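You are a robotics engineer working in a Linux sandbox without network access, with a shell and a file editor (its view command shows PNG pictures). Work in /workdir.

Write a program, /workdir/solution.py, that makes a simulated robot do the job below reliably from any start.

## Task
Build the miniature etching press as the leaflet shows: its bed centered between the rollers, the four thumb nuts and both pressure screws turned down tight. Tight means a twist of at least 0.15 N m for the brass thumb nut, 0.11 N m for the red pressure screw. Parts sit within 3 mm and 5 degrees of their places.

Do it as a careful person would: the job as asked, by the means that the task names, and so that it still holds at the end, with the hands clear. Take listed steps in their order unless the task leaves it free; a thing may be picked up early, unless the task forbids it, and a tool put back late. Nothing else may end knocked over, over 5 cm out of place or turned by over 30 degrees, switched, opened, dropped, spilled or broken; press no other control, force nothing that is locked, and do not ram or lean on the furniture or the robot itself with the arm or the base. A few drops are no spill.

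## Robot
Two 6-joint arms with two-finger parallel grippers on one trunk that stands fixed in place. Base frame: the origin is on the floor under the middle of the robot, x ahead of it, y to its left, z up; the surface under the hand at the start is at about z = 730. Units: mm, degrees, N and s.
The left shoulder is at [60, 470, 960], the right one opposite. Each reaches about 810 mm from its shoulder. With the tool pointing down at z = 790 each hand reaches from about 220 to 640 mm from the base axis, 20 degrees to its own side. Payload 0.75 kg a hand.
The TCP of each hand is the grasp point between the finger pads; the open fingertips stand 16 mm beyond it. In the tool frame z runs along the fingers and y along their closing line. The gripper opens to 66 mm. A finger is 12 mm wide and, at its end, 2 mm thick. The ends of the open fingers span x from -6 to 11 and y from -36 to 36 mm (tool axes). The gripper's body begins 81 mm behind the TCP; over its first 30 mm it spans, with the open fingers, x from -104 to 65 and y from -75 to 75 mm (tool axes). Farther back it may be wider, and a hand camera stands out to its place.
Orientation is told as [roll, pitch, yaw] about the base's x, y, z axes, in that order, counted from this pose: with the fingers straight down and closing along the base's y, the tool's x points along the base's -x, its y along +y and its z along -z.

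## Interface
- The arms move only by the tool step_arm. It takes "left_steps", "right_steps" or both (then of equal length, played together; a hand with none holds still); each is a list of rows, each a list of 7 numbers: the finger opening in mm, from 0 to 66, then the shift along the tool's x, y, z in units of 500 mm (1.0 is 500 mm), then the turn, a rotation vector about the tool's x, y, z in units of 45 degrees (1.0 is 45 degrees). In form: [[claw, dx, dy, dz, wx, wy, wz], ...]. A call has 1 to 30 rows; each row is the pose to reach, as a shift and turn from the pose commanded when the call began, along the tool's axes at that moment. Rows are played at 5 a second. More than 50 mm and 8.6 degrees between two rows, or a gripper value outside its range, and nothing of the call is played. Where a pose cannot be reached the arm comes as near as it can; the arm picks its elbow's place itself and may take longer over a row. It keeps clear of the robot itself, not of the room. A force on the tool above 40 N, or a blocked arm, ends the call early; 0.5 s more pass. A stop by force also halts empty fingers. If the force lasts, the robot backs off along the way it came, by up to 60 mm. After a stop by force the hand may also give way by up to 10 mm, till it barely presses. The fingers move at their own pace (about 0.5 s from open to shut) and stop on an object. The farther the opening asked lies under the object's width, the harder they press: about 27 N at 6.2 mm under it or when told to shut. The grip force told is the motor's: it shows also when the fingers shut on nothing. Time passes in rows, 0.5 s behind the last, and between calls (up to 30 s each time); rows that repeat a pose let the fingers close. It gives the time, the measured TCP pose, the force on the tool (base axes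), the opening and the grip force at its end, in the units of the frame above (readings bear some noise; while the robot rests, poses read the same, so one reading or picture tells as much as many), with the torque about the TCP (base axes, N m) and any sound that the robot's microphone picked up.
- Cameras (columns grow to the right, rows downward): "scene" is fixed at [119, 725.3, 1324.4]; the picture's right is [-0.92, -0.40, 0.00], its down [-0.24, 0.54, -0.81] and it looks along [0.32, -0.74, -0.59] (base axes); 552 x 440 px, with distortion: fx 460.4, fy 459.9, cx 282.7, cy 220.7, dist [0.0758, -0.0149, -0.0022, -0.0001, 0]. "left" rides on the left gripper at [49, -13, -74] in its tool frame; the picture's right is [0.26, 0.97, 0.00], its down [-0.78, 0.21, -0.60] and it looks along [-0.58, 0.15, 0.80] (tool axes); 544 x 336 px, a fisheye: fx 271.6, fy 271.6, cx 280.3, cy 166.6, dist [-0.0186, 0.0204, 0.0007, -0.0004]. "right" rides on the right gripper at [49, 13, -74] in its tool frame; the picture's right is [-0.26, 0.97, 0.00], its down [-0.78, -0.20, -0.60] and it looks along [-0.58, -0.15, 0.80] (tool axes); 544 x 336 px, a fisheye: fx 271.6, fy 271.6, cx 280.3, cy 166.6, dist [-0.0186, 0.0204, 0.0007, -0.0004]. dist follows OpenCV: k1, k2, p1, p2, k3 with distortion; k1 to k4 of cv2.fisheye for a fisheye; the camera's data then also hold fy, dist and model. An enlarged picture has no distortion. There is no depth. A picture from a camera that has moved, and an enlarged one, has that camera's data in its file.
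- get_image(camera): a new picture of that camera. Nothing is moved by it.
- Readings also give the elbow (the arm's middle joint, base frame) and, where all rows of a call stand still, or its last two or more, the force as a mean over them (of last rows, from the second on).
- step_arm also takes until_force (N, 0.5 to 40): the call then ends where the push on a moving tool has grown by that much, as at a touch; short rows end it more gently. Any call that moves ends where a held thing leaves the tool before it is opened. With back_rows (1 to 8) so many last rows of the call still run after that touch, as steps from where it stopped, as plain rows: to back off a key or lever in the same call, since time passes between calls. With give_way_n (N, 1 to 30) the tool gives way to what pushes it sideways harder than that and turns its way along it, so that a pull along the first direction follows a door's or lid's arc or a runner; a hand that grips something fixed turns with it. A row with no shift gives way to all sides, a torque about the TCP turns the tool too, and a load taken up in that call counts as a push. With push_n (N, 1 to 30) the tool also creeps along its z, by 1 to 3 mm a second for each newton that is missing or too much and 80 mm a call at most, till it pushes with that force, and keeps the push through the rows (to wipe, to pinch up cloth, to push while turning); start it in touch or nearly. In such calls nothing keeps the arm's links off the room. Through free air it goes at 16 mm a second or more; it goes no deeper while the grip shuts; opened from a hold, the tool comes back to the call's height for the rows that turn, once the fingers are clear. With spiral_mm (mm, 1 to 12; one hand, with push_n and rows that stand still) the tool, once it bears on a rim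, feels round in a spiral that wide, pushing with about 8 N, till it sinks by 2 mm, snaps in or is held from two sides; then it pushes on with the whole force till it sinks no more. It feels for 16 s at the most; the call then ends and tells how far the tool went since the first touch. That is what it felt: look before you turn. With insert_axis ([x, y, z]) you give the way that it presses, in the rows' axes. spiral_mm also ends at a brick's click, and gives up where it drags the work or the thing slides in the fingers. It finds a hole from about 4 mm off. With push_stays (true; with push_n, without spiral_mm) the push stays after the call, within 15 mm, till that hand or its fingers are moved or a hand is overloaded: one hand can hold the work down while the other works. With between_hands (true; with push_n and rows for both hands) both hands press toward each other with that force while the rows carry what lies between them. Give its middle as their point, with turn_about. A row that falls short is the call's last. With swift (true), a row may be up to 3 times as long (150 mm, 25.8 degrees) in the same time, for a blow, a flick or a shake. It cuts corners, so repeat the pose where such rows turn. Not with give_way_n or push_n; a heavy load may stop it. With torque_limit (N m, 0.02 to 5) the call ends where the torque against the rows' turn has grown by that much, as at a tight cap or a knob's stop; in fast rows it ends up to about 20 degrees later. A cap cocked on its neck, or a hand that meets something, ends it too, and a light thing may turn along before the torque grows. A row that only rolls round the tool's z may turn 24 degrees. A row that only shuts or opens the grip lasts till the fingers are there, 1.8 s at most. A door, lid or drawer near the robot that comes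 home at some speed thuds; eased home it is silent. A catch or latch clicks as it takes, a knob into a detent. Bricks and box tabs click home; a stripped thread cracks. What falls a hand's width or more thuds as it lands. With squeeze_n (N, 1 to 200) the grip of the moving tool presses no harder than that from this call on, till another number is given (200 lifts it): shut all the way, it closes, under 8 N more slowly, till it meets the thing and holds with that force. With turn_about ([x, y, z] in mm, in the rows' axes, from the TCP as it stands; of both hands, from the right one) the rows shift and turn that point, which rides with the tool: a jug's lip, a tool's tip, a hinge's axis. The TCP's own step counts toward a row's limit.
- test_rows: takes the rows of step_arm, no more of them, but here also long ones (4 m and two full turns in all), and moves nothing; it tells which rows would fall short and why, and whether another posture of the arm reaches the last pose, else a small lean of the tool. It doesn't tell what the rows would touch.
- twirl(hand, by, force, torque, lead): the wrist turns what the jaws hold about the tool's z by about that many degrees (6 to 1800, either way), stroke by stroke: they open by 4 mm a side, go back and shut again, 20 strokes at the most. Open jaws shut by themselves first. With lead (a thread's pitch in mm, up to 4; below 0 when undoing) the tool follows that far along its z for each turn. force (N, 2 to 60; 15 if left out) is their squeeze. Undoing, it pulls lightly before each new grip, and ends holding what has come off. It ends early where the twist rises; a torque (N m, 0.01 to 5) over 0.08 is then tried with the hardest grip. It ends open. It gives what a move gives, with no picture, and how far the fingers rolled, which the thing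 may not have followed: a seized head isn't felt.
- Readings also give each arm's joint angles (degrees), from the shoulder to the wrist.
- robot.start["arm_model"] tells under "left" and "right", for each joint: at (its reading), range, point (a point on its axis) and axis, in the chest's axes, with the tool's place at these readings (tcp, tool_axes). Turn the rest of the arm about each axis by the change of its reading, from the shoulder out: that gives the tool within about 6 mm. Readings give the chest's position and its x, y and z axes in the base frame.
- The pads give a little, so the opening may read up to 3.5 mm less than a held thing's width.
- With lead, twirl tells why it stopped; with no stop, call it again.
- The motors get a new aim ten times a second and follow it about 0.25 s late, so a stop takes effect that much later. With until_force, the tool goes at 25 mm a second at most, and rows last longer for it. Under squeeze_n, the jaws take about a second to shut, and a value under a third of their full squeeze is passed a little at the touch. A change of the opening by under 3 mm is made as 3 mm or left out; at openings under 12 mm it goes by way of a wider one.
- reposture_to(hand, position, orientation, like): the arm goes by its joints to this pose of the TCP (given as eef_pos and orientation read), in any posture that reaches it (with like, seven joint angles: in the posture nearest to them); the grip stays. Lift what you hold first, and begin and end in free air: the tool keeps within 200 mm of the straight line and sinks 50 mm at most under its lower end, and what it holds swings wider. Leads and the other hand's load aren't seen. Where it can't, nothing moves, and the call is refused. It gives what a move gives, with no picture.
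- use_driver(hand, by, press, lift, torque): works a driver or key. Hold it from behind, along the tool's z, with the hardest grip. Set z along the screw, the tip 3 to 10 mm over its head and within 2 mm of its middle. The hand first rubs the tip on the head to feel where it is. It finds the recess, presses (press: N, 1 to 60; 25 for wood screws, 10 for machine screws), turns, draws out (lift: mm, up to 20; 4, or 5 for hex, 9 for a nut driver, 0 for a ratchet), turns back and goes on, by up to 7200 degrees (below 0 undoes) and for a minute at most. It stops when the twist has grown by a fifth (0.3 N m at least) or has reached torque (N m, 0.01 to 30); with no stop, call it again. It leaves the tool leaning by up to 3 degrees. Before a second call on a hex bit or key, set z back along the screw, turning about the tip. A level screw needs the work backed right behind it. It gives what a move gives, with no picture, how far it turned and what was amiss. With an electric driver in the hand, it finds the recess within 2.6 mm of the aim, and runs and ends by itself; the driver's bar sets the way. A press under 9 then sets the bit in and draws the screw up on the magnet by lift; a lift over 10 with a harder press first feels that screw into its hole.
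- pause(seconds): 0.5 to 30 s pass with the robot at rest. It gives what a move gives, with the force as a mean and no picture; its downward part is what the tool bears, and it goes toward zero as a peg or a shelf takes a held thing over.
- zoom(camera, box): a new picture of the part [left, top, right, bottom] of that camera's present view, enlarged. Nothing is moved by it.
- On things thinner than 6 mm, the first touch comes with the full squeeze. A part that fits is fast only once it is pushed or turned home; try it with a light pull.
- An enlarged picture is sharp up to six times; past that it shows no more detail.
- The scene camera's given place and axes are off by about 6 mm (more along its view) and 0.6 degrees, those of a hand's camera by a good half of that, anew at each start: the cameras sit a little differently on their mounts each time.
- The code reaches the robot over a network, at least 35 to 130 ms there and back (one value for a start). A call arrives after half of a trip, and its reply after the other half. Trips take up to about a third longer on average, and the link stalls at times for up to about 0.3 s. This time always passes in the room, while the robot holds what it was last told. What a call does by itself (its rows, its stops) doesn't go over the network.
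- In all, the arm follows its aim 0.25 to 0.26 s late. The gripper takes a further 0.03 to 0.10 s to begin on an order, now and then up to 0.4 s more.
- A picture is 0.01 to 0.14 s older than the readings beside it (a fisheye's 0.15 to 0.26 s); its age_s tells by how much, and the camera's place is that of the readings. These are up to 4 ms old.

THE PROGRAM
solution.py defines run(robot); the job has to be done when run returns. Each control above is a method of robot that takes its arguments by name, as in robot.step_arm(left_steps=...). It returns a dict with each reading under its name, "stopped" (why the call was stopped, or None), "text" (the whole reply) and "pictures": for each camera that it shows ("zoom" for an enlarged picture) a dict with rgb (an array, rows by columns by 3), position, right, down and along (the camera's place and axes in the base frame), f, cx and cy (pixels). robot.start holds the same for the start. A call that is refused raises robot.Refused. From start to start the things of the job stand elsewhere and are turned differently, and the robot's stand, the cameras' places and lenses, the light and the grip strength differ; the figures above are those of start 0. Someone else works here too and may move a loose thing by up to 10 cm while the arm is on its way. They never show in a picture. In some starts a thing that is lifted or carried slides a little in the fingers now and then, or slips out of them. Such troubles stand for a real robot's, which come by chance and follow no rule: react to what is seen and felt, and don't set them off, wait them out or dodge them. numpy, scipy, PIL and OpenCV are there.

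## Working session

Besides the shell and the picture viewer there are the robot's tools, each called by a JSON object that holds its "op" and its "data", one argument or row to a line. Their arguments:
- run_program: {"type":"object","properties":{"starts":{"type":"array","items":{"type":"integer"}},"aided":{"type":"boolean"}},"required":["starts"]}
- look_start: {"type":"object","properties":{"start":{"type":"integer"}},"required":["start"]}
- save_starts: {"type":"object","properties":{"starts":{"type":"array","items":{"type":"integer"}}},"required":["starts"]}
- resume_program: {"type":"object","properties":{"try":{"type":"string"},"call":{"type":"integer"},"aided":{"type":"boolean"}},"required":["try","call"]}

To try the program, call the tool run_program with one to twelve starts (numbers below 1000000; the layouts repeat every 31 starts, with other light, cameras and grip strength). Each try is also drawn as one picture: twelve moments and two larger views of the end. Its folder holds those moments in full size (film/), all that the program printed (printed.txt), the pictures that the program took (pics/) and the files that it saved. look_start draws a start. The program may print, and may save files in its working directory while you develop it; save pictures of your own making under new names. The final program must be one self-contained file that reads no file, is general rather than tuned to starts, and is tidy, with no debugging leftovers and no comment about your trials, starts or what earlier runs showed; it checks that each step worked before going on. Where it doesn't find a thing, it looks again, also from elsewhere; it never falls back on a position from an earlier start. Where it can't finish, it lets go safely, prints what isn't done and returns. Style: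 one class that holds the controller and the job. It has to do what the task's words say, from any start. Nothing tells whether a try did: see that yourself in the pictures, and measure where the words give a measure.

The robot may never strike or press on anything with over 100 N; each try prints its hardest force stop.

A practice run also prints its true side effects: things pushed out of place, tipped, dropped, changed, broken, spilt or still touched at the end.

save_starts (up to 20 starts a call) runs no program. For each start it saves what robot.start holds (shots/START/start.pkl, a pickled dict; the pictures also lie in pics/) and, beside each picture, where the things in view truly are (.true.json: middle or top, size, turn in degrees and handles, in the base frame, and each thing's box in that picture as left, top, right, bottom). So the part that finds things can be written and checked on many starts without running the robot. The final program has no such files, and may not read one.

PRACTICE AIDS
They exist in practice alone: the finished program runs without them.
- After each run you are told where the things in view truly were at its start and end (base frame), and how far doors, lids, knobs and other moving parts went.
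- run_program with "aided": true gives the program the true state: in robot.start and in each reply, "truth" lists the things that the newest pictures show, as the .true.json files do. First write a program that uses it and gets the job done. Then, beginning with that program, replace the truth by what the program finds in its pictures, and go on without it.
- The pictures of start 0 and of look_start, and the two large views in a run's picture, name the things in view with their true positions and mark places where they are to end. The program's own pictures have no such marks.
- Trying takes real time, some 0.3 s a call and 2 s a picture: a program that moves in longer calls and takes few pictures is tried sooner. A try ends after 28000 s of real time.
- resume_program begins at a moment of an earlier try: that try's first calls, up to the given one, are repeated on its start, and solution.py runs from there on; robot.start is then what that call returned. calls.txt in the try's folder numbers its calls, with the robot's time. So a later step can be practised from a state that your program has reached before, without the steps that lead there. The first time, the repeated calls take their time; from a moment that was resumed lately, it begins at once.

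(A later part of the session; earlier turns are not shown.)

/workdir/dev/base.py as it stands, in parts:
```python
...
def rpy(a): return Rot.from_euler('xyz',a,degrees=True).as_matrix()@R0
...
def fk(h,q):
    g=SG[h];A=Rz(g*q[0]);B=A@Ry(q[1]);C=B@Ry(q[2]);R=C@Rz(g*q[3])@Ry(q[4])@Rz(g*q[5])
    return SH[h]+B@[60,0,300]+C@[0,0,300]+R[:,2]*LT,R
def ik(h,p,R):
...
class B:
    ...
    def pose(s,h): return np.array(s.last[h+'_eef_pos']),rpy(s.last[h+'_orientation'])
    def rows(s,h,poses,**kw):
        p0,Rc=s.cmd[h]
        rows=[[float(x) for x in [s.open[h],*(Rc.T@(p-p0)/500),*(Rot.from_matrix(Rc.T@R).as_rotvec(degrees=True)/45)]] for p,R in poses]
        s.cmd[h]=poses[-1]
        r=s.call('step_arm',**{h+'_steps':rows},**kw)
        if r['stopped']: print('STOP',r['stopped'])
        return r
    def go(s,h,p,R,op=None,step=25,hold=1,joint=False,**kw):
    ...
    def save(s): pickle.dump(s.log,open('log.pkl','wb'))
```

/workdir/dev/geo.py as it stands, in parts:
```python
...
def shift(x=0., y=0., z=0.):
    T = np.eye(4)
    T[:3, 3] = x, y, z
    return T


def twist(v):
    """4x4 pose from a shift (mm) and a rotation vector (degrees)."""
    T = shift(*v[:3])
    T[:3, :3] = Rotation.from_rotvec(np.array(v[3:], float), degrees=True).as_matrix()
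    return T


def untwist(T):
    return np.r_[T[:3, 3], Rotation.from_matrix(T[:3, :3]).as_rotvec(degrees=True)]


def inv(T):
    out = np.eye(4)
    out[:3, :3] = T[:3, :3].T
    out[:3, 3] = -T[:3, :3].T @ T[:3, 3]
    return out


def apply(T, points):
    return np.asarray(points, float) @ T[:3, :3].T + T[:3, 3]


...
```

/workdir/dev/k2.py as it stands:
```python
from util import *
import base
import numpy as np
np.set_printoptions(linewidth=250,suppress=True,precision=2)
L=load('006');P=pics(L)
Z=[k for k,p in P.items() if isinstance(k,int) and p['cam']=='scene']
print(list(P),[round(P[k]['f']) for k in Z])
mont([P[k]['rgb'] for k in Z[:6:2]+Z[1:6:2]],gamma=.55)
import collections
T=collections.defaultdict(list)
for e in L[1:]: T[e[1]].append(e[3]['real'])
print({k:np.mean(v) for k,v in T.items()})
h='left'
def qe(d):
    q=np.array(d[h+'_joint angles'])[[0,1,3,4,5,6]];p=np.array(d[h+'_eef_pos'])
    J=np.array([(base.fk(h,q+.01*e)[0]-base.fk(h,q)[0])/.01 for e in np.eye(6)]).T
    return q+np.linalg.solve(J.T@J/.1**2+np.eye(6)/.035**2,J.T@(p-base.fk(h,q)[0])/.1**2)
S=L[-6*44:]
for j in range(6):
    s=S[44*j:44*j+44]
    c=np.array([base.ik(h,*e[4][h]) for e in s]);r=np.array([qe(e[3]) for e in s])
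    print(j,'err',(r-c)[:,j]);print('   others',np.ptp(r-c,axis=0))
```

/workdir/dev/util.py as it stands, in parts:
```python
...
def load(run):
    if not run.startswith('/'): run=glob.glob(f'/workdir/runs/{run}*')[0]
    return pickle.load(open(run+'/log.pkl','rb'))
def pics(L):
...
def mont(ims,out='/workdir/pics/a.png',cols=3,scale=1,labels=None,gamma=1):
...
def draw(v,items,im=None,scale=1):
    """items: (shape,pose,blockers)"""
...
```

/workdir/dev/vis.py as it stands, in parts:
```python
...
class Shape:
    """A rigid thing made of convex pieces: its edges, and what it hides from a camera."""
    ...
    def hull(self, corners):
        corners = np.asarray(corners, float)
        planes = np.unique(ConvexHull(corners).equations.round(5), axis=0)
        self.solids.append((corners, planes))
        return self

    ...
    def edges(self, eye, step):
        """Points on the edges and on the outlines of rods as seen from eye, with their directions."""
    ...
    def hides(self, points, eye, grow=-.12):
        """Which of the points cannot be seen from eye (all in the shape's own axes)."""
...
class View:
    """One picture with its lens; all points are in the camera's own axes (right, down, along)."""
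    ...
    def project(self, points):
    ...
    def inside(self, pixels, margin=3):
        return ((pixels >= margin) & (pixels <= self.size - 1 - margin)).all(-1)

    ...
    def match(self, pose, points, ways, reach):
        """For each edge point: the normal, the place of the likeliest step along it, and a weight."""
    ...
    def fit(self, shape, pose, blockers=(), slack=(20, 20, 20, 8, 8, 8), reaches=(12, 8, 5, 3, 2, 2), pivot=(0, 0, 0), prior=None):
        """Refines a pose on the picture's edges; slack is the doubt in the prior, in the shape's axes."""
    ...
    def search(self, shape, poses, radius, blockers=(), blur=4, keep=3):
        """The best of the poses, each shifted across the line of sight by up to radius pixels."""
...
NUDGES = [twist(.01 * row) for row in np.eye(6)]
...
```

View /workdir/pics/a.png

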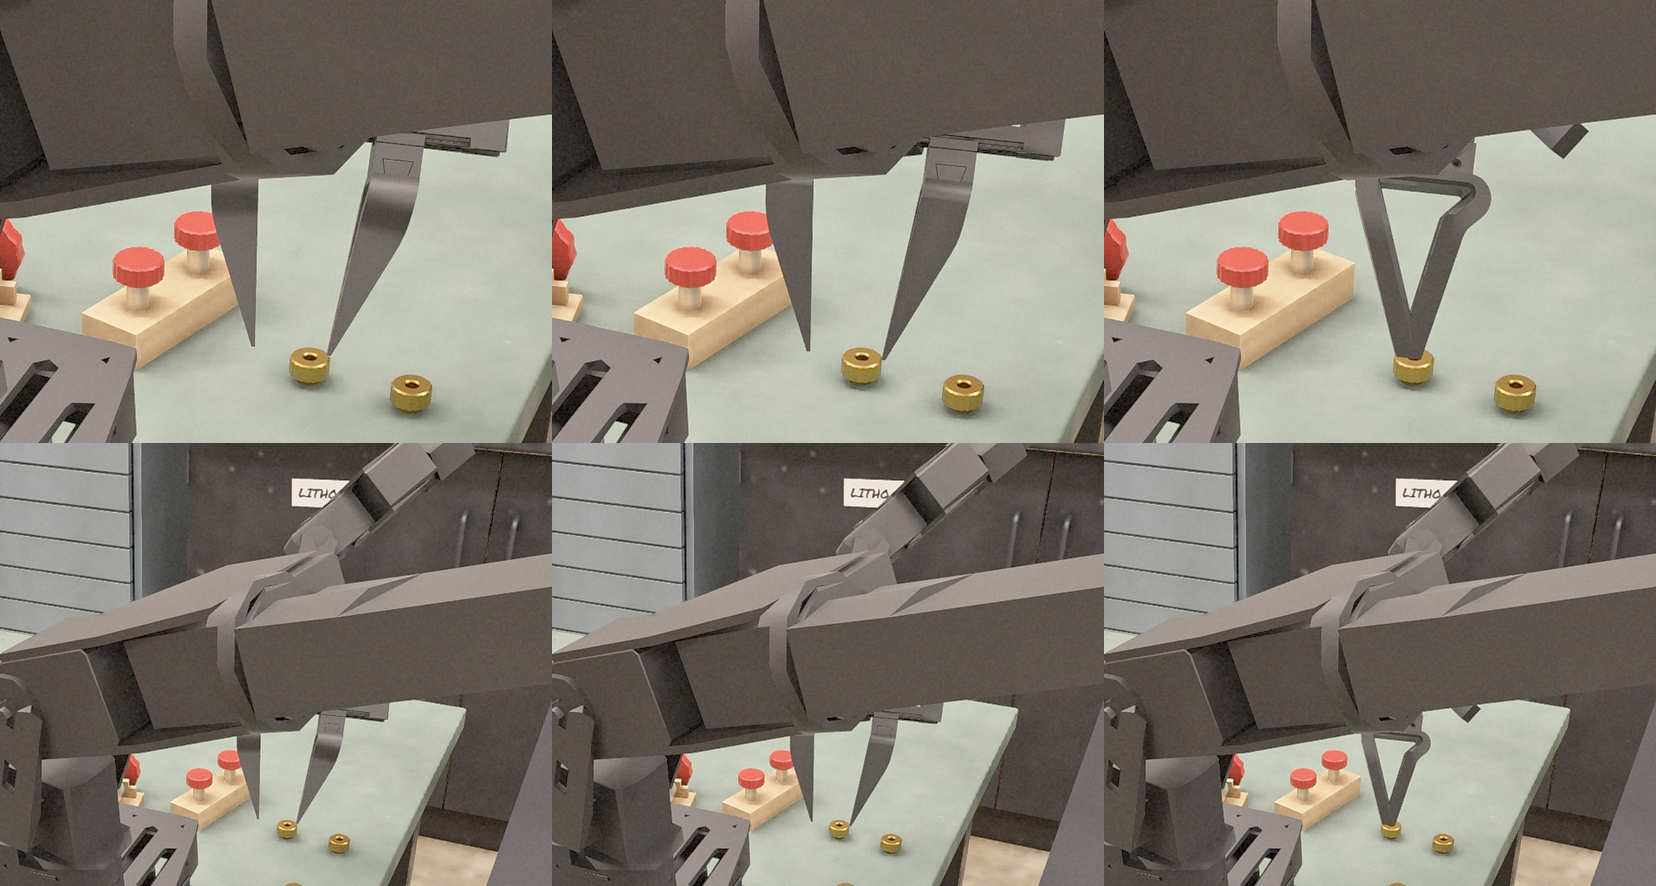

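```bash
cd /workdir/dev; cat >> k2.py <<'E'
print('-----')
for j in (0,1,2):
    s=S[44*j:44*j+44]
    c=np.array([base.ik(h,*e[4][h]) for e in s]);r=np.array([qe(e[3]) for e in s])
    print(j,'q5',(r-c)[:,4].round(1));print('  M',np.array([e[3]['left_moment'][1] for e in s]))
s=S[44:88]
print(np.array([e[3]['left_ft_force'] for e in s[::3]]).T)
print([e[3]['text'] for e in S[42:43]])
ks=[13,15,17,19,22,26]
mont([P[k]['rgb'] for k in ks],gamma=.5)
E
python3 k2.py | sed -n '/-----/,$p'
```

```text
-----
0 q5 [1.1 1.1 1.1 1.1 1.1 1.1 1.1 1.  1.  1.  0.9 0.9 1.5 1.5 1.5 1.5 1.5 1.5 1.5 1.5 1.5 1.5 1.5 1.5 1.5 1.5 1.5 1.5 1.5 1.5 1.5 1.5 1.5 1.5 1.5 1.5 1.4 1.4 1.4 1.3 1.3 1.3 1.3 1.3]
  M [-0.05  0.03  0.05  0.06  0.04  0.05  0.03  0.12  0.11  0.09  0.08  0.07 -0.06 -0.11 -0.07 -0.11 -0.1  -0.1  -0.09 -0.01  0.1   0.08  0.07  0.04  0.04  0.09  0.1   0.04  0.1   0.1   0.12  0.08  0.04  0.03  0.01 -0.13  0.12  0.11  0.07  0.11  0.01
  0.01  0.    0.03]
1 q5 [1.3 1.  1.4 1.5 1.4 1.  1.  1.4 1.3 1.3 1.6 1.3 1.4 1.3 1.3 1.7 1.5 1.6 1.4 1.3 1.5 1.8 1.1 1.2 1.2 1.1 1.3 1.1 0.9 1.2 1.  0.9 1.5 1.5 1.1 1.1 1.6 1.1 1.6 1.1 1.4 1.3 1.3 1.4]
  M [ 0.07  0.12 -0.11  0.01 -0.02  0.    0.01 -0.12  0.11 -0.01 -0.03 -0.04 -0.04  0.09 -0.04 -0.02  0.05 -0.09 -0.02 -0.07 -0.14 -0.09  0.09 -0.1  -0.06  0.01  0.04  0.05  0.05  0.02  0.11  0.11 -0.09  0.    0.03  0.04 -0.11  0.01 -0.12  0.03  0.05
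  0.08  0.13 -0.15]
2 q5 [1.1 1.1 1.  1.  1.4 1.2 1.7 1.4 1.6 1.6 1.3 1.4 1.6 1.6 1.5 1.6 1.7 1.5 1.6 1.7 1.5 1.1 1.3 1.5 1.1 1.3 1.2 1.  0.8 1.2 0.8 0.9 1.4 1.2 0.9 1.4 1.6 1.3 1.5 1.2 1.6 1.4 1.5 1.6]
  M [ 0.02 -0.06 -0.02 -0.08 -0.06  0.   -0.11  0.03 -0.13  0.01  0.08  0.05  0.03  0.01  0.   -0.03  0.06  0.03 -0.03  0.08  0.    0.02 -0.11 -0.03  0.07 -0.09  0.03 -0.09 -0.02 -0.04 -0.05 -0.04  0.09 -0.06 -0.03 -0.11  0.03 -0.05  0.01 -0.05  0.07
  0.03 -0.02  0.05]
[[-3.8 -4.7 -2.5 -2.5 -2.1 -2.1  2.5 -1.1  1.6  2.8  4.1 -2.3 -4.7  0.   0.4]
 [ 3.6  4.9  1.8  3.6  3.   2.9 -4.   0.9 -3.3 -4.2 -6.   2.5  5.7  1.2  0.2]
 [ 1.6  1.7  2.2 -0.6 -1.5 -1.9 -3.2 -5.  -3.7 -1.6 -1.   1.   0.3  1.8  1.5]]
['t: 81.2\nleft_eef_pos: [366.0, 64.1, 829.5]\nleft_orientation: [1.1, 0.9, -0.1]\nleft_ft_force: [-4.1, 7.4, 0.4]\nleft_mean force: [-4.9, 7.53, 0.34]\nleft_moment: [-0.06, 0.0, -0.08]\nleft_gripper_width: 65.8\nleft_gripper_force: 0.1\nleft_joint angles: [52.9, 40.2, 0.0, 73.7, 0.1, 67.5, 52.7]\nleft_elbow: [203.9, 278.9, 1150.9]\nright_eef_pos: [328.9, -329.9, 861.3]\nright_orientation: [-0.6, 1.0, 0.7]\nright_ft_force: [2.7, 1.6, -0.7]\nright_mean force: [2.94, 1.68, -1.63]\nright_moment: [0.06, -0.08, 0.07]\nright_gripper_width: 20.0\nright_gripper_force: 0.0\nright_joint angles: [27.6, 3.7, 0.0, 126.7, 0.0, 50.8, 26.8]\nright_elbow: [130.2, -433.0, 1255.0]\nchest position: [0.1, 0.1, 959.8]\nchest axes: [[1.0, 0.0, 0.0], [0.0, 1.0, 0.0], [0.0, 0.0, 1.0]]']
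```

View /workdir/pics/a.png

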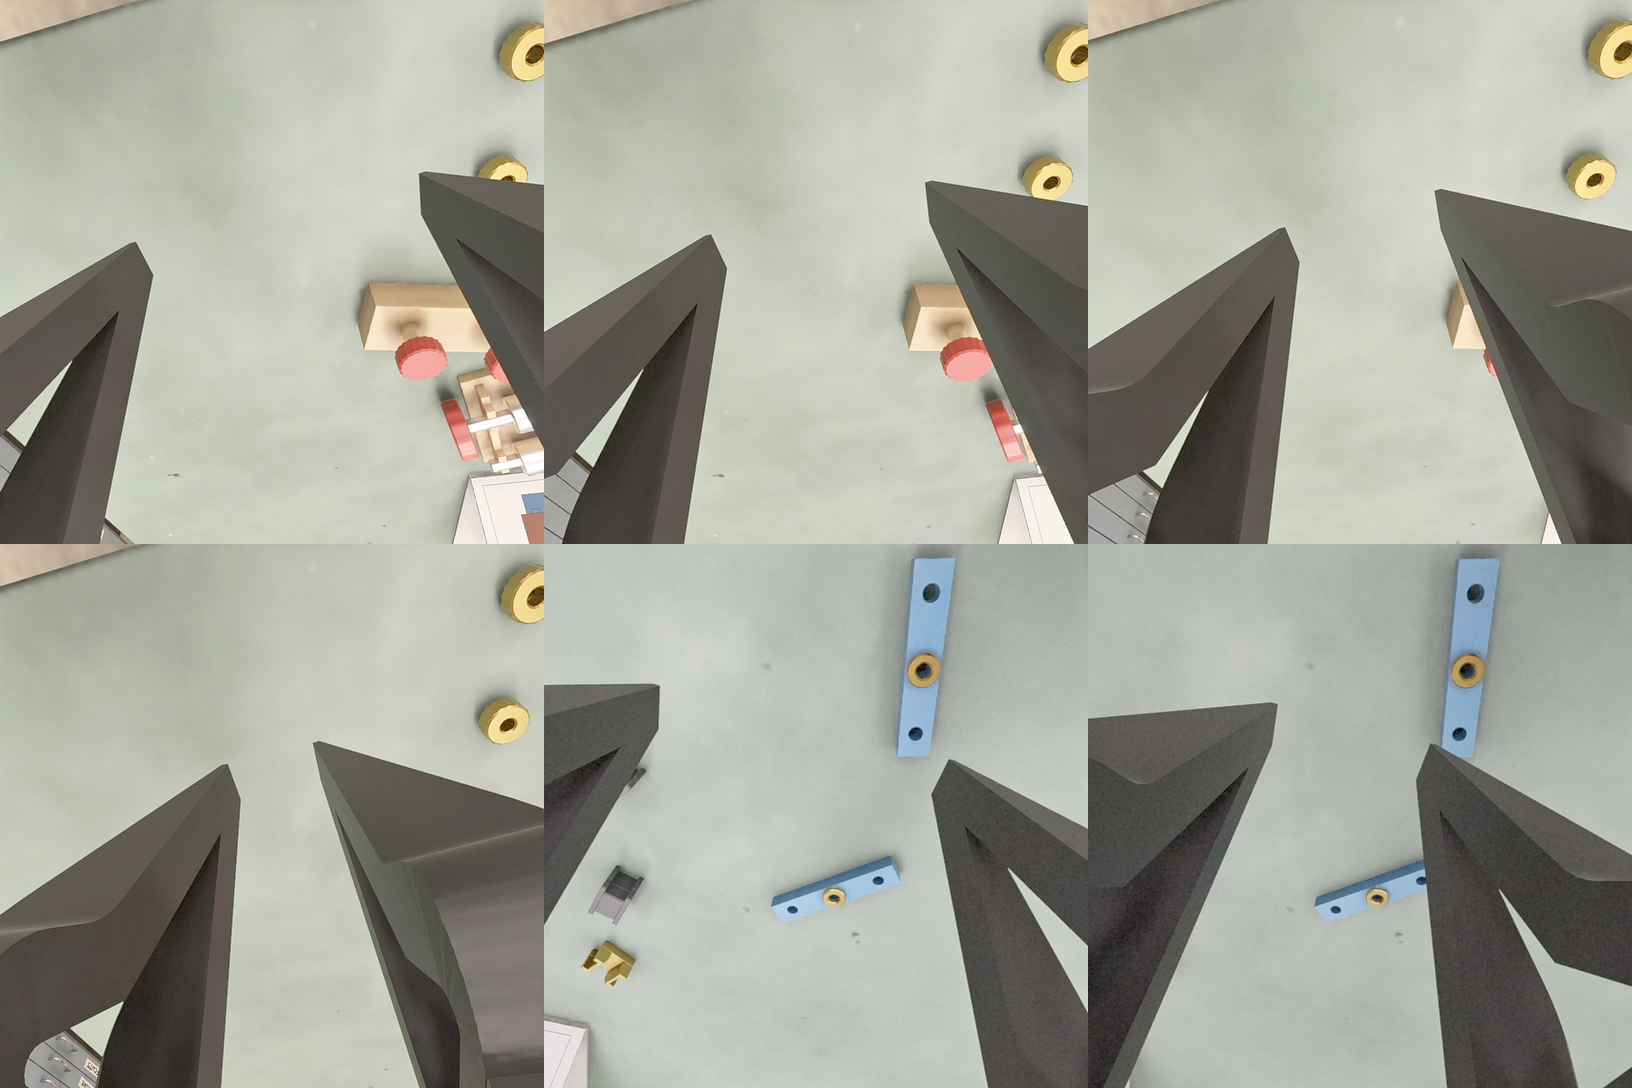

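```bash
cd /workdir/dev; cat > k3.py <<'E'
from util import *
import base
from scipy.spatial.transform import Rotation as Rot
np.set_printoptions(linewidth=250,suppress=True,precision=2)
L=load('006');h='left'
def jac(h,q):
    p,R=base.fk(h,q);J=[]
    for e in np.eye(6):
        p1,R1=base.fk(h,q+.01*e);J.append(np.r_[(p1-p)/1000,Rot.from_matrix(R1@R.T).as_rotvec()]/np.radians(.01))
    return np.array(J).T
def qe(d):
    q=np.array(d[h+'_joint angles'])[[0,1,3,4,5,6]];p=np.array(d[h+'_eef_pos'])
    J=jac(h,q)[:3]*17.45
    return q+np.linalg.solve(J.T@J/.1**2+np.eye(6)/.035**2,J.T@(p-base.fk(h,q)[0])/.1**2)
S=L[-6*44:]
c=np.array([base.ik(h,*e[4][h]) for e in S]);r=np.array([qe(e[3]) for e in S])
tau=np.array([jac(h,q).T@np.r_[e[3]['left_ft_force'],e[3]['left_moment']] for q,e in zip(r,S)])
im=np.full((6*170,1700,3),255,np.uint8)
for j in range(6):
    k=np.polyfit((r-c)[:,j],tau[:,j],1);print(j,k,np.std(tau[:,j]-np.polyval(k,(r-c)[:,j])),np.ptp(tau[:,j]))
    for y,col in (((r-c)[:,j]-np.mean((r-c)[:,j]),(255,0,0)),((tau[:,j]-tau[:,j].mean())/np.ptp(tau[:,j])*np.ptp((r-c)[:,j]),(0,0,255)),((r[:,j]-r[0,j])/2,(0,160,0))):
        cv2.polylines(im,[np.c_[np.arange(len(y))*6.4,170*j+85-y*70].astype(np.int32)],False,col,1,cv2.LINE_AA)
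    cv2.line(im,(int(44*j*6.4),0),(int(44*j*6.4),1020),(0,0,0));cv2.line(im,(0,170*j),(1700,170*j),(0,0,0))
mont([im],cols=1)
E
python3 k3.py
```

```text
0 [ 0.63 -0.02] 0.2672168732193794 1.423168562645671
1 [0.6  0.27] 0.7102891318950249 4.720802204404632
2 [4.15 0.4 ] 1.2747954251257918 6.4636203985966665
3 [ 0.24 -0.02] 0.11016992060796785 0.6010100560747735
4 [ 2.74 -2.9 ] 0.7389191785406541 4.14390512888242
5 [0.16 0.03] 0.047249545772933804 0.29779488684597955
```

View /workdir/pics/a.png

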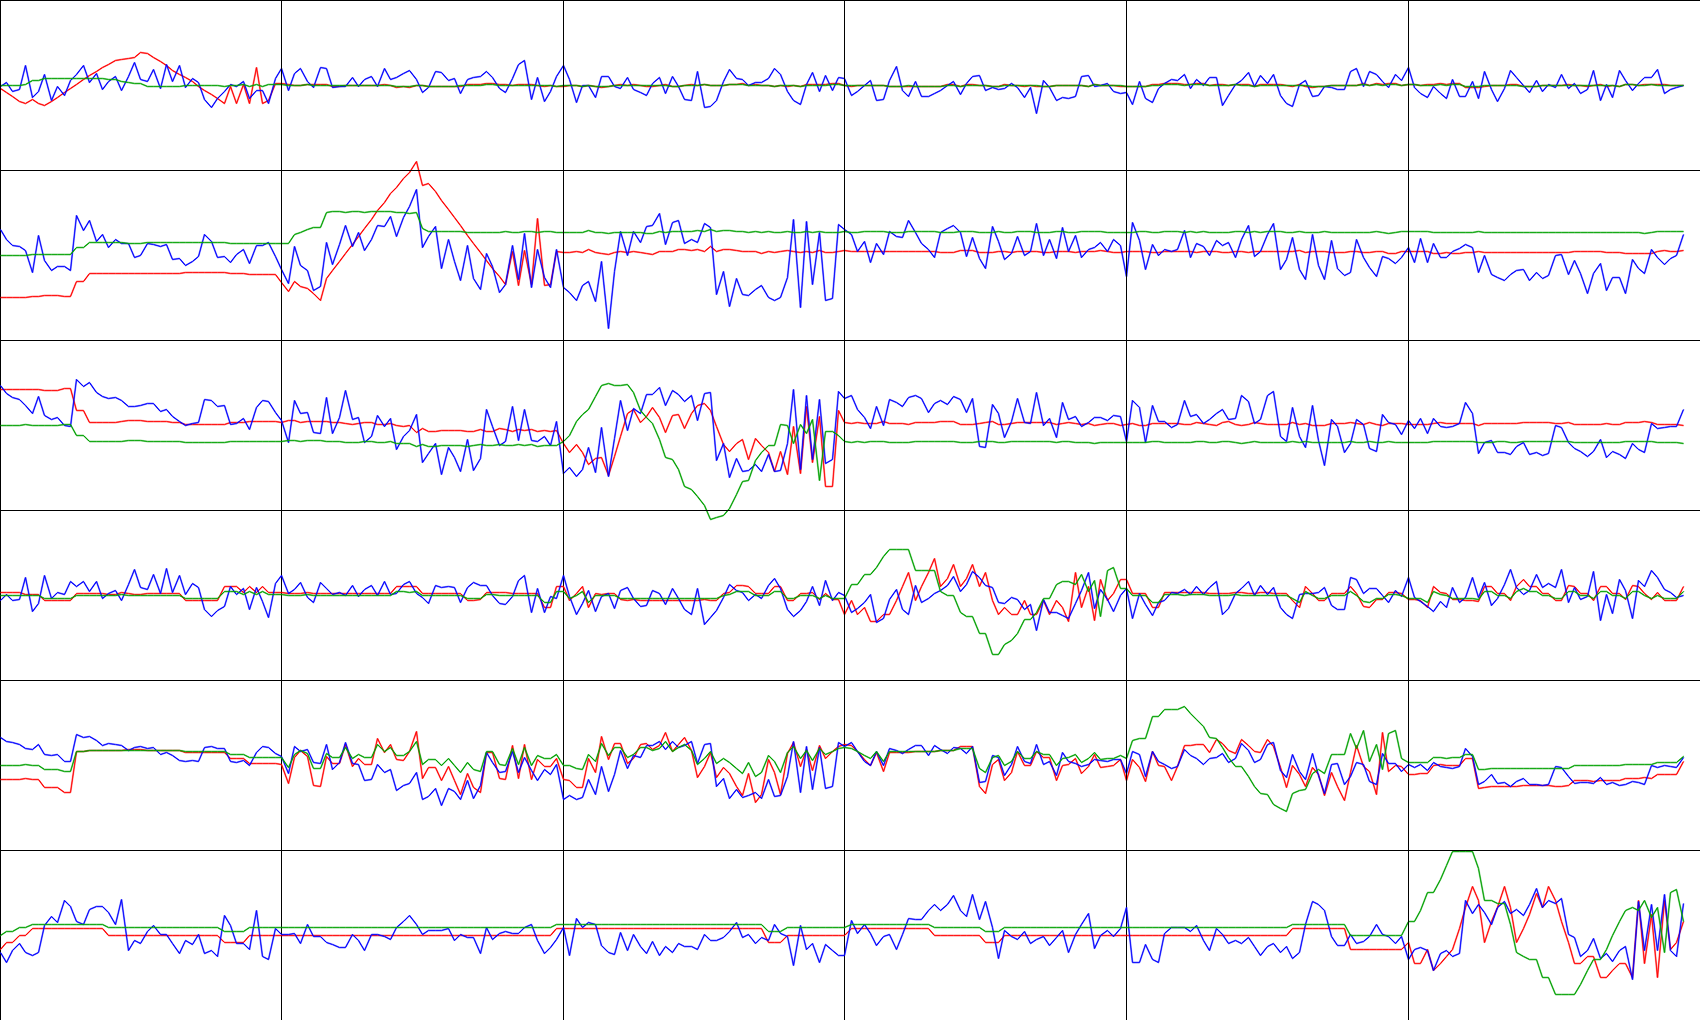

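```bash
cd /workdir
cat > dev/e4.py <<'E'
def run(robot):
    b=B(robot)
    try:
        b.go('right',[300,-380,950],rpy([0,0,0]),joint=True)
        h='left';b.go(h,[370,60,850],rpy([0,0,0]),joint=True,op=66)
        q0=ik(h,*b.cmd[h])
        def rr():
            q=b.q(h);p=b.pose(h)[0]
            J=np.array([(fk(h,q+.01*e)[0]-fk(h,q)[0])/.01 for e in np.eye(6)]).T
            return q+np.linalg.solve(J.T@J/.1**2+np.eye(6)/.035**2,J.T@(p-fk(h,q)[0])/.1**2)
        E=np.eye(6)
        np.set_printoptions(linewidth=250,suppress=True,precision=2)
        for name,pat in [('plain',[0*E[0]]),('hold',[0*E[0]]*5),('q6 2',[2*E[5],-2*E[5],2*E[5],-2*E[5],0*E[0]]),('q1',[.15*E[0],-.15*E[0],.15*E[0],-.15*E[0],0*E[0]]),('q2',[.4*E[1],-.4*E[1],.4*E[1],-.4*E[1],0*E[0]]),('q5 back',[-1.5*E[4],-1.5*E[4],-1.5*E[4],0*E[0],0*E[0]])]:
            q=q0.copy();b.rows(h,[fk(h,q-2*E[4])]*2);out=[]
            for k in range(22):
                q[4]+=.1
                b.rows(h,[fk(h,q+d) for d in pat]);out.append(rr()-q)
            out=np.array(out);print(name,out[:,4],np.ptp(out,axis=0))
        b.go(h,[370,60,900],rpy([0,0,0]));b.go(h,[370,60,860],rpy([0,0,0]))
        for st in (.5,2):
            out=[]
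            for k in range(20):
                p=b.cmd[h][0]-[0,0,st];b.rows(h,[(p,rpy([0,0,0]))]);out.append(np.r_[b.pose(h)[0]-p,rr()-ik(h,p,rpy([0,0,0]))])
            print('down',st);print(np.array(out).T[[0,1,2,4,5,7]])
    finally: b.save()
E
cat dev/base.py dev/e4.py > solution.py
```

```text
(no output)
```

{"op": "run_program", "data": {
  "starts": [0]
}}

```text
start 0: the program ran to its end; ended at 235 s after 182 calls; force stops 0; side effects: none; picture: runs/007_start0/film.png
truly, at the start (base frame, mm): handwheel roller middle [567.0, -182.0, 755.0], turned -78.0 degrees; miniature press bed middle [525.0, 153.0, 734.0], turned -96.0 degrees; plain steel roller middle [631.0, -158.0, 755.0], turned -78.0 degrees; brass lower bearing middle [387.0, -50.0, 739.0], turned -52.0 degrees; black upper bearing middle [461.0, 235.0, 741.0], turned 49.0 degrees; press bridge middle [509.0, 373.0, 736.0], turned 41.0 degrees; brass lower bearing middle [623.0, 229.0, 739.0], turned 142.0 degrees; black upper bearing middle [547.0, 237.0, 741.0], turned -111.0 degrees; press bridge middle [367.0, 377.0, 736.0], turned -75.0 degrees; brass thumb nut middle [458.0, -87.0, 737.0], turned -87.0 degrees; brass thumb nut middle [347.0, -114.0, 737.0], turned -63.0 degrees; red pressure screw middle [482.0, -220.0, 758.0], turned -107.0 degrees; brass thumb nut middle [387.0, -219.0, 737.0], turned -67.0 degrees; brass thumb nut middle [333.0, -214.0, 737.0], turned -107.0 degrees; red pressure screw middle [467.0, -270.0, 758.0], turned -107.0 degrees; screw block middle [475.0, -245.0, 741.0], turned -107.0 degrees
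truly, at the end (base frame, mm): handwheel roller middle [567.0, -182.0, 755.0], turned -78.0 degrees; miniature press bed middle [525.0, 153.0, 734.0], turned -96.0 degrees; plain steel roller middle [631.0, -158.0, 755.0], turned -78.0 degrees; brass lower bearing middle [387.0, -50.0, 739.0], turned -52.0 degrees; black upper bearing middle [461.0, 235.0, 741.0], turned 49.0 degrees; press bridge middle [509.0, 373.0, 736.0], turned 41.0 degrees; brass lower bearing middle [623.0, 229.0, 739.0], turned 142.0 degrees; black upper bearing middle [547.0, 237.0, 741.0], turned -111.0 degrees; press bridge middle [367.0, 377.0, 736.0], turned -75.0 degrees; brass thumb nut middle [458.0, -87.0, 737.0], turned -87.0 degrees; brass thumb nut middle [347.0, -114.0, 737.0], turned -63.0 degrees; brass thumb nut middle [387.0, -219.0, 737.0], turned -67.0 degrees; brass thumb nut middle [333.0, -214.0, 737.0], turned -107.0 degrees; red pressure screw middle [467.0, -270.0, 758.0], turned -107.0 degrees; miniature press frame middle [515.0, 30.0, 782.0], turned -90.0 degrees; screw block middle [475.0, -245.0, 741.0], turned -107.0 degrees
plain [0.93 1.02 1.42 1.33 1.23 1.13 1.42 1.33 1.23 1.13 0.91 1.41 1.32 1.11 1.01 0.91 1.41 1.31 1.21 1.11 1.01 1.63] [0.06 0.04 0.12 0.1  0.72 0.  ]
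hold [1.41 1.31 1.14 1.04 1.51 1.41 1.31 1.21 1.11 0.91 1.5  1.4  1.24 1.14 1.04 0.94 1.5  1.4  1.31 1.21 1.09 0.99] [0.03 0.03 0.13 0.01 0.6  0.  ]
q6 2 [1.2  1.29 1.2  1.32 1.32 1.32 1.51 1.42 1.13 1.42 1.29 1.61 1.42 1.41 1.21 1.29 1.11 1.02 1.21 1.38 1.09 1.3 ] [0.05 0.05 0.04 0.3  0.59 0.5 ]
q1 [1.33 1.23 1.12 0.92 1.14 1.32 1.22 1.12 1.44 1.11 0.78 0.91 1.22 1.45 1.31 1.19 1.62 1.43 1.19 1.08 1.43 1.11] [0.13 0.06 0.18 0.31 0.83 0.1 ]
q2 [0.88 1.   1.33 1.26 1.34 1.22 1.42 1.41 1.09 0.73 1.34 1.1  0.91 1.23 1.24 1.13 0.92 1.02 1.12 0.82 1.49 1.29] [0.05 0.11 0.2  0.2  0.76 0.2 ]
q5 back [1.4  0.71 1.03 0.92 0.81 0.91 0.73 1.01 0.73 1.01 1.01 1.   0.9  0.6  1.1  1.1  1.01 0.95 0.74 1.12 1.32 1.12] [0.04 0.05 0.05 0.29 0.79 0.2 ]
down 0.5
[[-1.8  -1.8  -1.6  -1.5  -1.4  -1.5  -2.1  -2.1  -2.1  -2.   -1.8  -1.8  -1.9  -1.9  -2.3  -2.3  -2.2  -2.2  -2.1  -2.1 ]
 [ 1.8   1.7   1.5   1.4   1.4   1.4   2.2   2.2   2.2   2.5   2.2   2.2   2.2   2.4   2.7   2.8   2.6   2.6   2.4   2.4 ]
 [ 4.4   4.7   4.9   4.1   4.6   5.1   3.6   4.1   4.6   3.4   3.9   4.4   3.9   3.7   3.    3.    3.7   4.2   3.2   3.7 ]
 [-0.11 -0.12 -0.11 -0.02 -0.06 -0.1  -0.13 -0.17 -0.2  -0.06 -0.1  -0.14 -0.05 -0.11 -0.13 -0.13 -0.17 -0.21 -0.07 -0.11]
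 [-0.68 -0.72 -0.77 -0.76 -0.8  -0.83 -0.47 -0.51 -0.54 -0.57 -0.6  -0.64 -0.67 -0.52 -0.34 -0.37 -0.42 -0.45 -0.51 -0.54]
 [ 1.77  1.82  1.81  1.7   1.77  1.84  1.61  1.68  1.75  1.79  1.76  1.84  1.84  1.7   1.58  1.64  1.69  1.76  1.72  1.79]]
down 2
[[-2.3  -2.4  -2.3  -2.1  -2.4  -2.   -2.2  -2.3  -2.   -2.   -1.7  -1.9  -2.5  -2.1  -2.2  -2.   -1.9  -2.   -2.4  -2.1 ]
 [ 2.7   2.8   2.5   2.5   2.4   2.    2.4   3.    2.1   2.1   2.2   2.3   2.5   2.5   2.8   2.5   2.1   2.6   2.7   2.2 ]
 [ 3.2   3.4   4.    4.6   2.9   4.1   4.3   3.7   4.2   4.5   4.3   4.5   3.6   4.1   4.2   4.2   4.6   3.9   3.8   4.6 ]
 [-0.16 -0.16 -0.28 -0.34 -0.09 -0.22 -0.3  -0.25 -0.26 -0.25 -0.19 -0.28 -0.22 -0.28 -0.27 -0.32 -0.32 -0.34 -0.3  -0.36]
 [-0.34 -0.39 -0.29 -0.29 -0.4  -0.42 -0.31 -0.29 -0.37 -0.45 -0.53 -0.4  -0.32 -0.31 -0.35 -0.26 -0.36 -0.17 -0.23 -0.28]
 [ 1.6   1.71  1.55  1.55  1.62  1.57  1.57  1.65  1.57  1.67  1.74  1.63  1.66  1.62  1.73  1.55  1.6   1.45  1.61  1.58]]
```

```bash
cd /workdir; head -6 runs/007*/printed.txt
```

```text
plain [0.93 1.02 1.42 1.33 1.23 1.13 1.42 1.33 1.23 1.13 0.91 1.41 1.32 1.11 1.01 0.91 1.41 1.31 1.21 1.11 1.01 1.63] [0.06 0.04 0.12 0.1  0.72 0.  ]
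hold [1.41 1.31 1.14 1.04 1.51 1.41 1.31 1.21 1.11 0.91 1.5  1.4  1.24 1.14 1.04 0.94 1.5  1.4  1.31 1.21 1.09 0.99] [0.03 0.03 0.13 0.01 0.6  0.  ]
q6 2 [1.2  1.29 1.2  1.32 1.32 1.32 1.51 1.42 1.13 1.42 1.29 1.61 1.42 1.41 1.21 1.29 1.11 1.02 1.21 1.38 1.09 1.3 ] [0.05 0.05 0.04 0.3  0.59 0.5 ]
q1 [1.33 1.23 1.12 0.92 1.14 1.32 1.22 1.12 1.44 1.11 0.78 0.91 1.22 1.45 1.31 1.19 1.62 1.43 1.19 1.08 1.43 1.11] [0.13 0.06 0.18 0.31 0.83 0.1 ]
q2 [0.88 1.   1.33 1.26 1.34 1.22 1.42 1.41 1.09 0.73 1.34 1.1  0.91 1.23 1.24 1.13 0.92 1.02 1.12 0.82 1.49 1.29] [0.05 0.11 0.2  0.2  0.76 0.2 ]
q5 back [1.4  0.71 1.03 0.92 0.81 0.91 0.73 1.01 0.73 1.01 1.01 1.   0.9  0.6  1.1  1.1  1.01 0.95 0.74 1.12 1.32 1.12] [0.04 0.05 0.05 0.29 0.79 0.2 ]
```

```bash
cd /workdir
cd dev; cat > f2.py <<'E'
from util import *
from vis import *
np.set_printoptions(linewidth=250,suppress=True,precision=2)
P=pics(load('006'))
def fingers(d,w):
    s=Shape()
    for sg in (-1,1):
        def pt(x,up,outer): return np.array([x,sg*(w/2+d['y0']+(d['t0']+d['k2']*up if outer else d['k']*up)),16-up])
        U=42
        c={(side,up,o):pt(d['xf']+d['af']*up if side else d['xb']-d['ab']*up,up,o) for side in (0,1) for up in (0,U) for o in (0,1)}
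        s.hull(list(c.values()))
        for side in (0,1):
            for o in (0,1): s.lines.append((c[side,0,o],c[side,U,o]))
            s.lines.append((pt(d['xh'],d['uh'],0),pt(d['xh']+(U-d['uh'])*(d['hf'] if side else -d['hb']),U,0)))
        s.lines+=[(c[0,0,0],c[1,0,0]),(c[1,0,0],c[1,0,1])]
    return s
d=dict(y0=0,t0=1,k=.12,k2=.5,xf=6,xb=-2,af=.27,ab=.33,xh=2,uh=15,hf=.27,hb=.33)
def HE(h):
    T=shift(*([48.85,-13.26,-73.76] if h=='left' else [48.4,11.84,-74.46]))@twist([0,0,0]+([-31.13,-24.03,72.4] if h=='left' else [-25.58,-33.32,100.79]));return T
V=[(View(P[k]),P[k]['cam'],P[k]['read'][P[k]['cam']+'_gripper_width']) for k in (13,15,17,19,22,24,26,28)]
print([v[2] for v in V])
pose={}
for h,i in (('right',1),('left',5)):
    v,_,w=V[i];S=fingers(d,w);c=v.search(S,[inv(HE(h))],60,blur=8)
    pose[h]=v.fit(S,c[0],slack=(5,5,5,.3,.3,.3),reaches=(20,16,12,8,5,3)).pose
keys=list(d);K=len(keys);pr=np.array([1,1,.1,.1,3,3,.1,.1,3,5,.1,.1])
for reach in (25,25,20,20,16,12,12,8,8,6,5,4,3,3,2,2):
    H=np.zeros((K+12,K+12));g=np.zeros(K+12);sc=[]
    for v,h,w in V:
        T=pose[h];S=fingers(d,w);eye=inv(T)[:3,3];p,wy=S.edges(eye,.7);m=v.inside(v.project(apply(T,p)))&~S.hides(p,eye)
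        n,goal,tr,off=v.match(T,p[m],wy[m],reach);f=lambda T,p:(v.project(apply(T,p[m]))*n).sum(1);pl=f(T,p);J=np.zeros((m.sum(),K+12))
        for j,k in enumerate(keys):
            q=fingers({**d,k:d[k]+1e-5},w).edges(eye,.7)[0]
            if len(q)==len(p): J[:,j]=(f(T,q)-pl)/1e-5
        o=K+6*(h=='left')
        for j,N in enumerate(NUDGES): J[:,o+j]=(f(T@N,p)-pl)/.01
        wt=tr/(1+(off/(.35*reach))**2)**2;H+=J.T@(wt[:,None]*J);g+=J.T@(wt*off);sc.append(np.mean(np.minimum(tr*2,1)*np.exp(-(off/2)**2)))
    s=np.r_[np.ones(K)*1e-3,np.tile([1,1,1,400,400,400],2)];H+=np.diag(s)
    for h in pose:
        o=K+6*(h=='left');g[o:o+6]-=s[o:o+6]*untwist(HE(h)@pose[h])
    x=np.linalg.solve(H,g)
    for j,k in enumerate(keys): d[k]+=x[j]
    for h in pose: o=K+6*(h=='left');pose[h]=pose[h]@twist(x[o:o+6])
print({k:round(v,3) for k,v in d.items()},np.round(sc,2),{h:untwist(HE(h)@pose[h]) for h in pose})
mont([draw(v,[(fingers(d,w),pose[h],())]) for v,h,w in (V[0],V[3],V[6])])
E
python3 f2.py
```

```text
[66.0, 49.9, 35.0, 20.0, 66.0, 49.9, 35.0, 20.0]
{'y0': np.float64(0.052), 't0': np.float64(1.598), 'k': np.float64(0.095), 'k2': np.float64(0.44), 'xf': np.float64(10.032), 'xb': np.float64(0.064), 'af': np.float64(0.2), 'ab': np.float64(0.344), 'xh': np.float64(3.94), 'uh': np.float64(18.024), 'hf': np.float64(0.204), 'hb': np.float64(0.35)} [0.95 0.96 0.96 0.95 0.94 0.94 0.94 0.94] {'right': array([-2.77, -0.  , -3.09, -0.15, -0.02, -0.01]), 'left': array([ 2.77, -4.84, -0.08,  0.02,  0.  ,  0.03])}
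```

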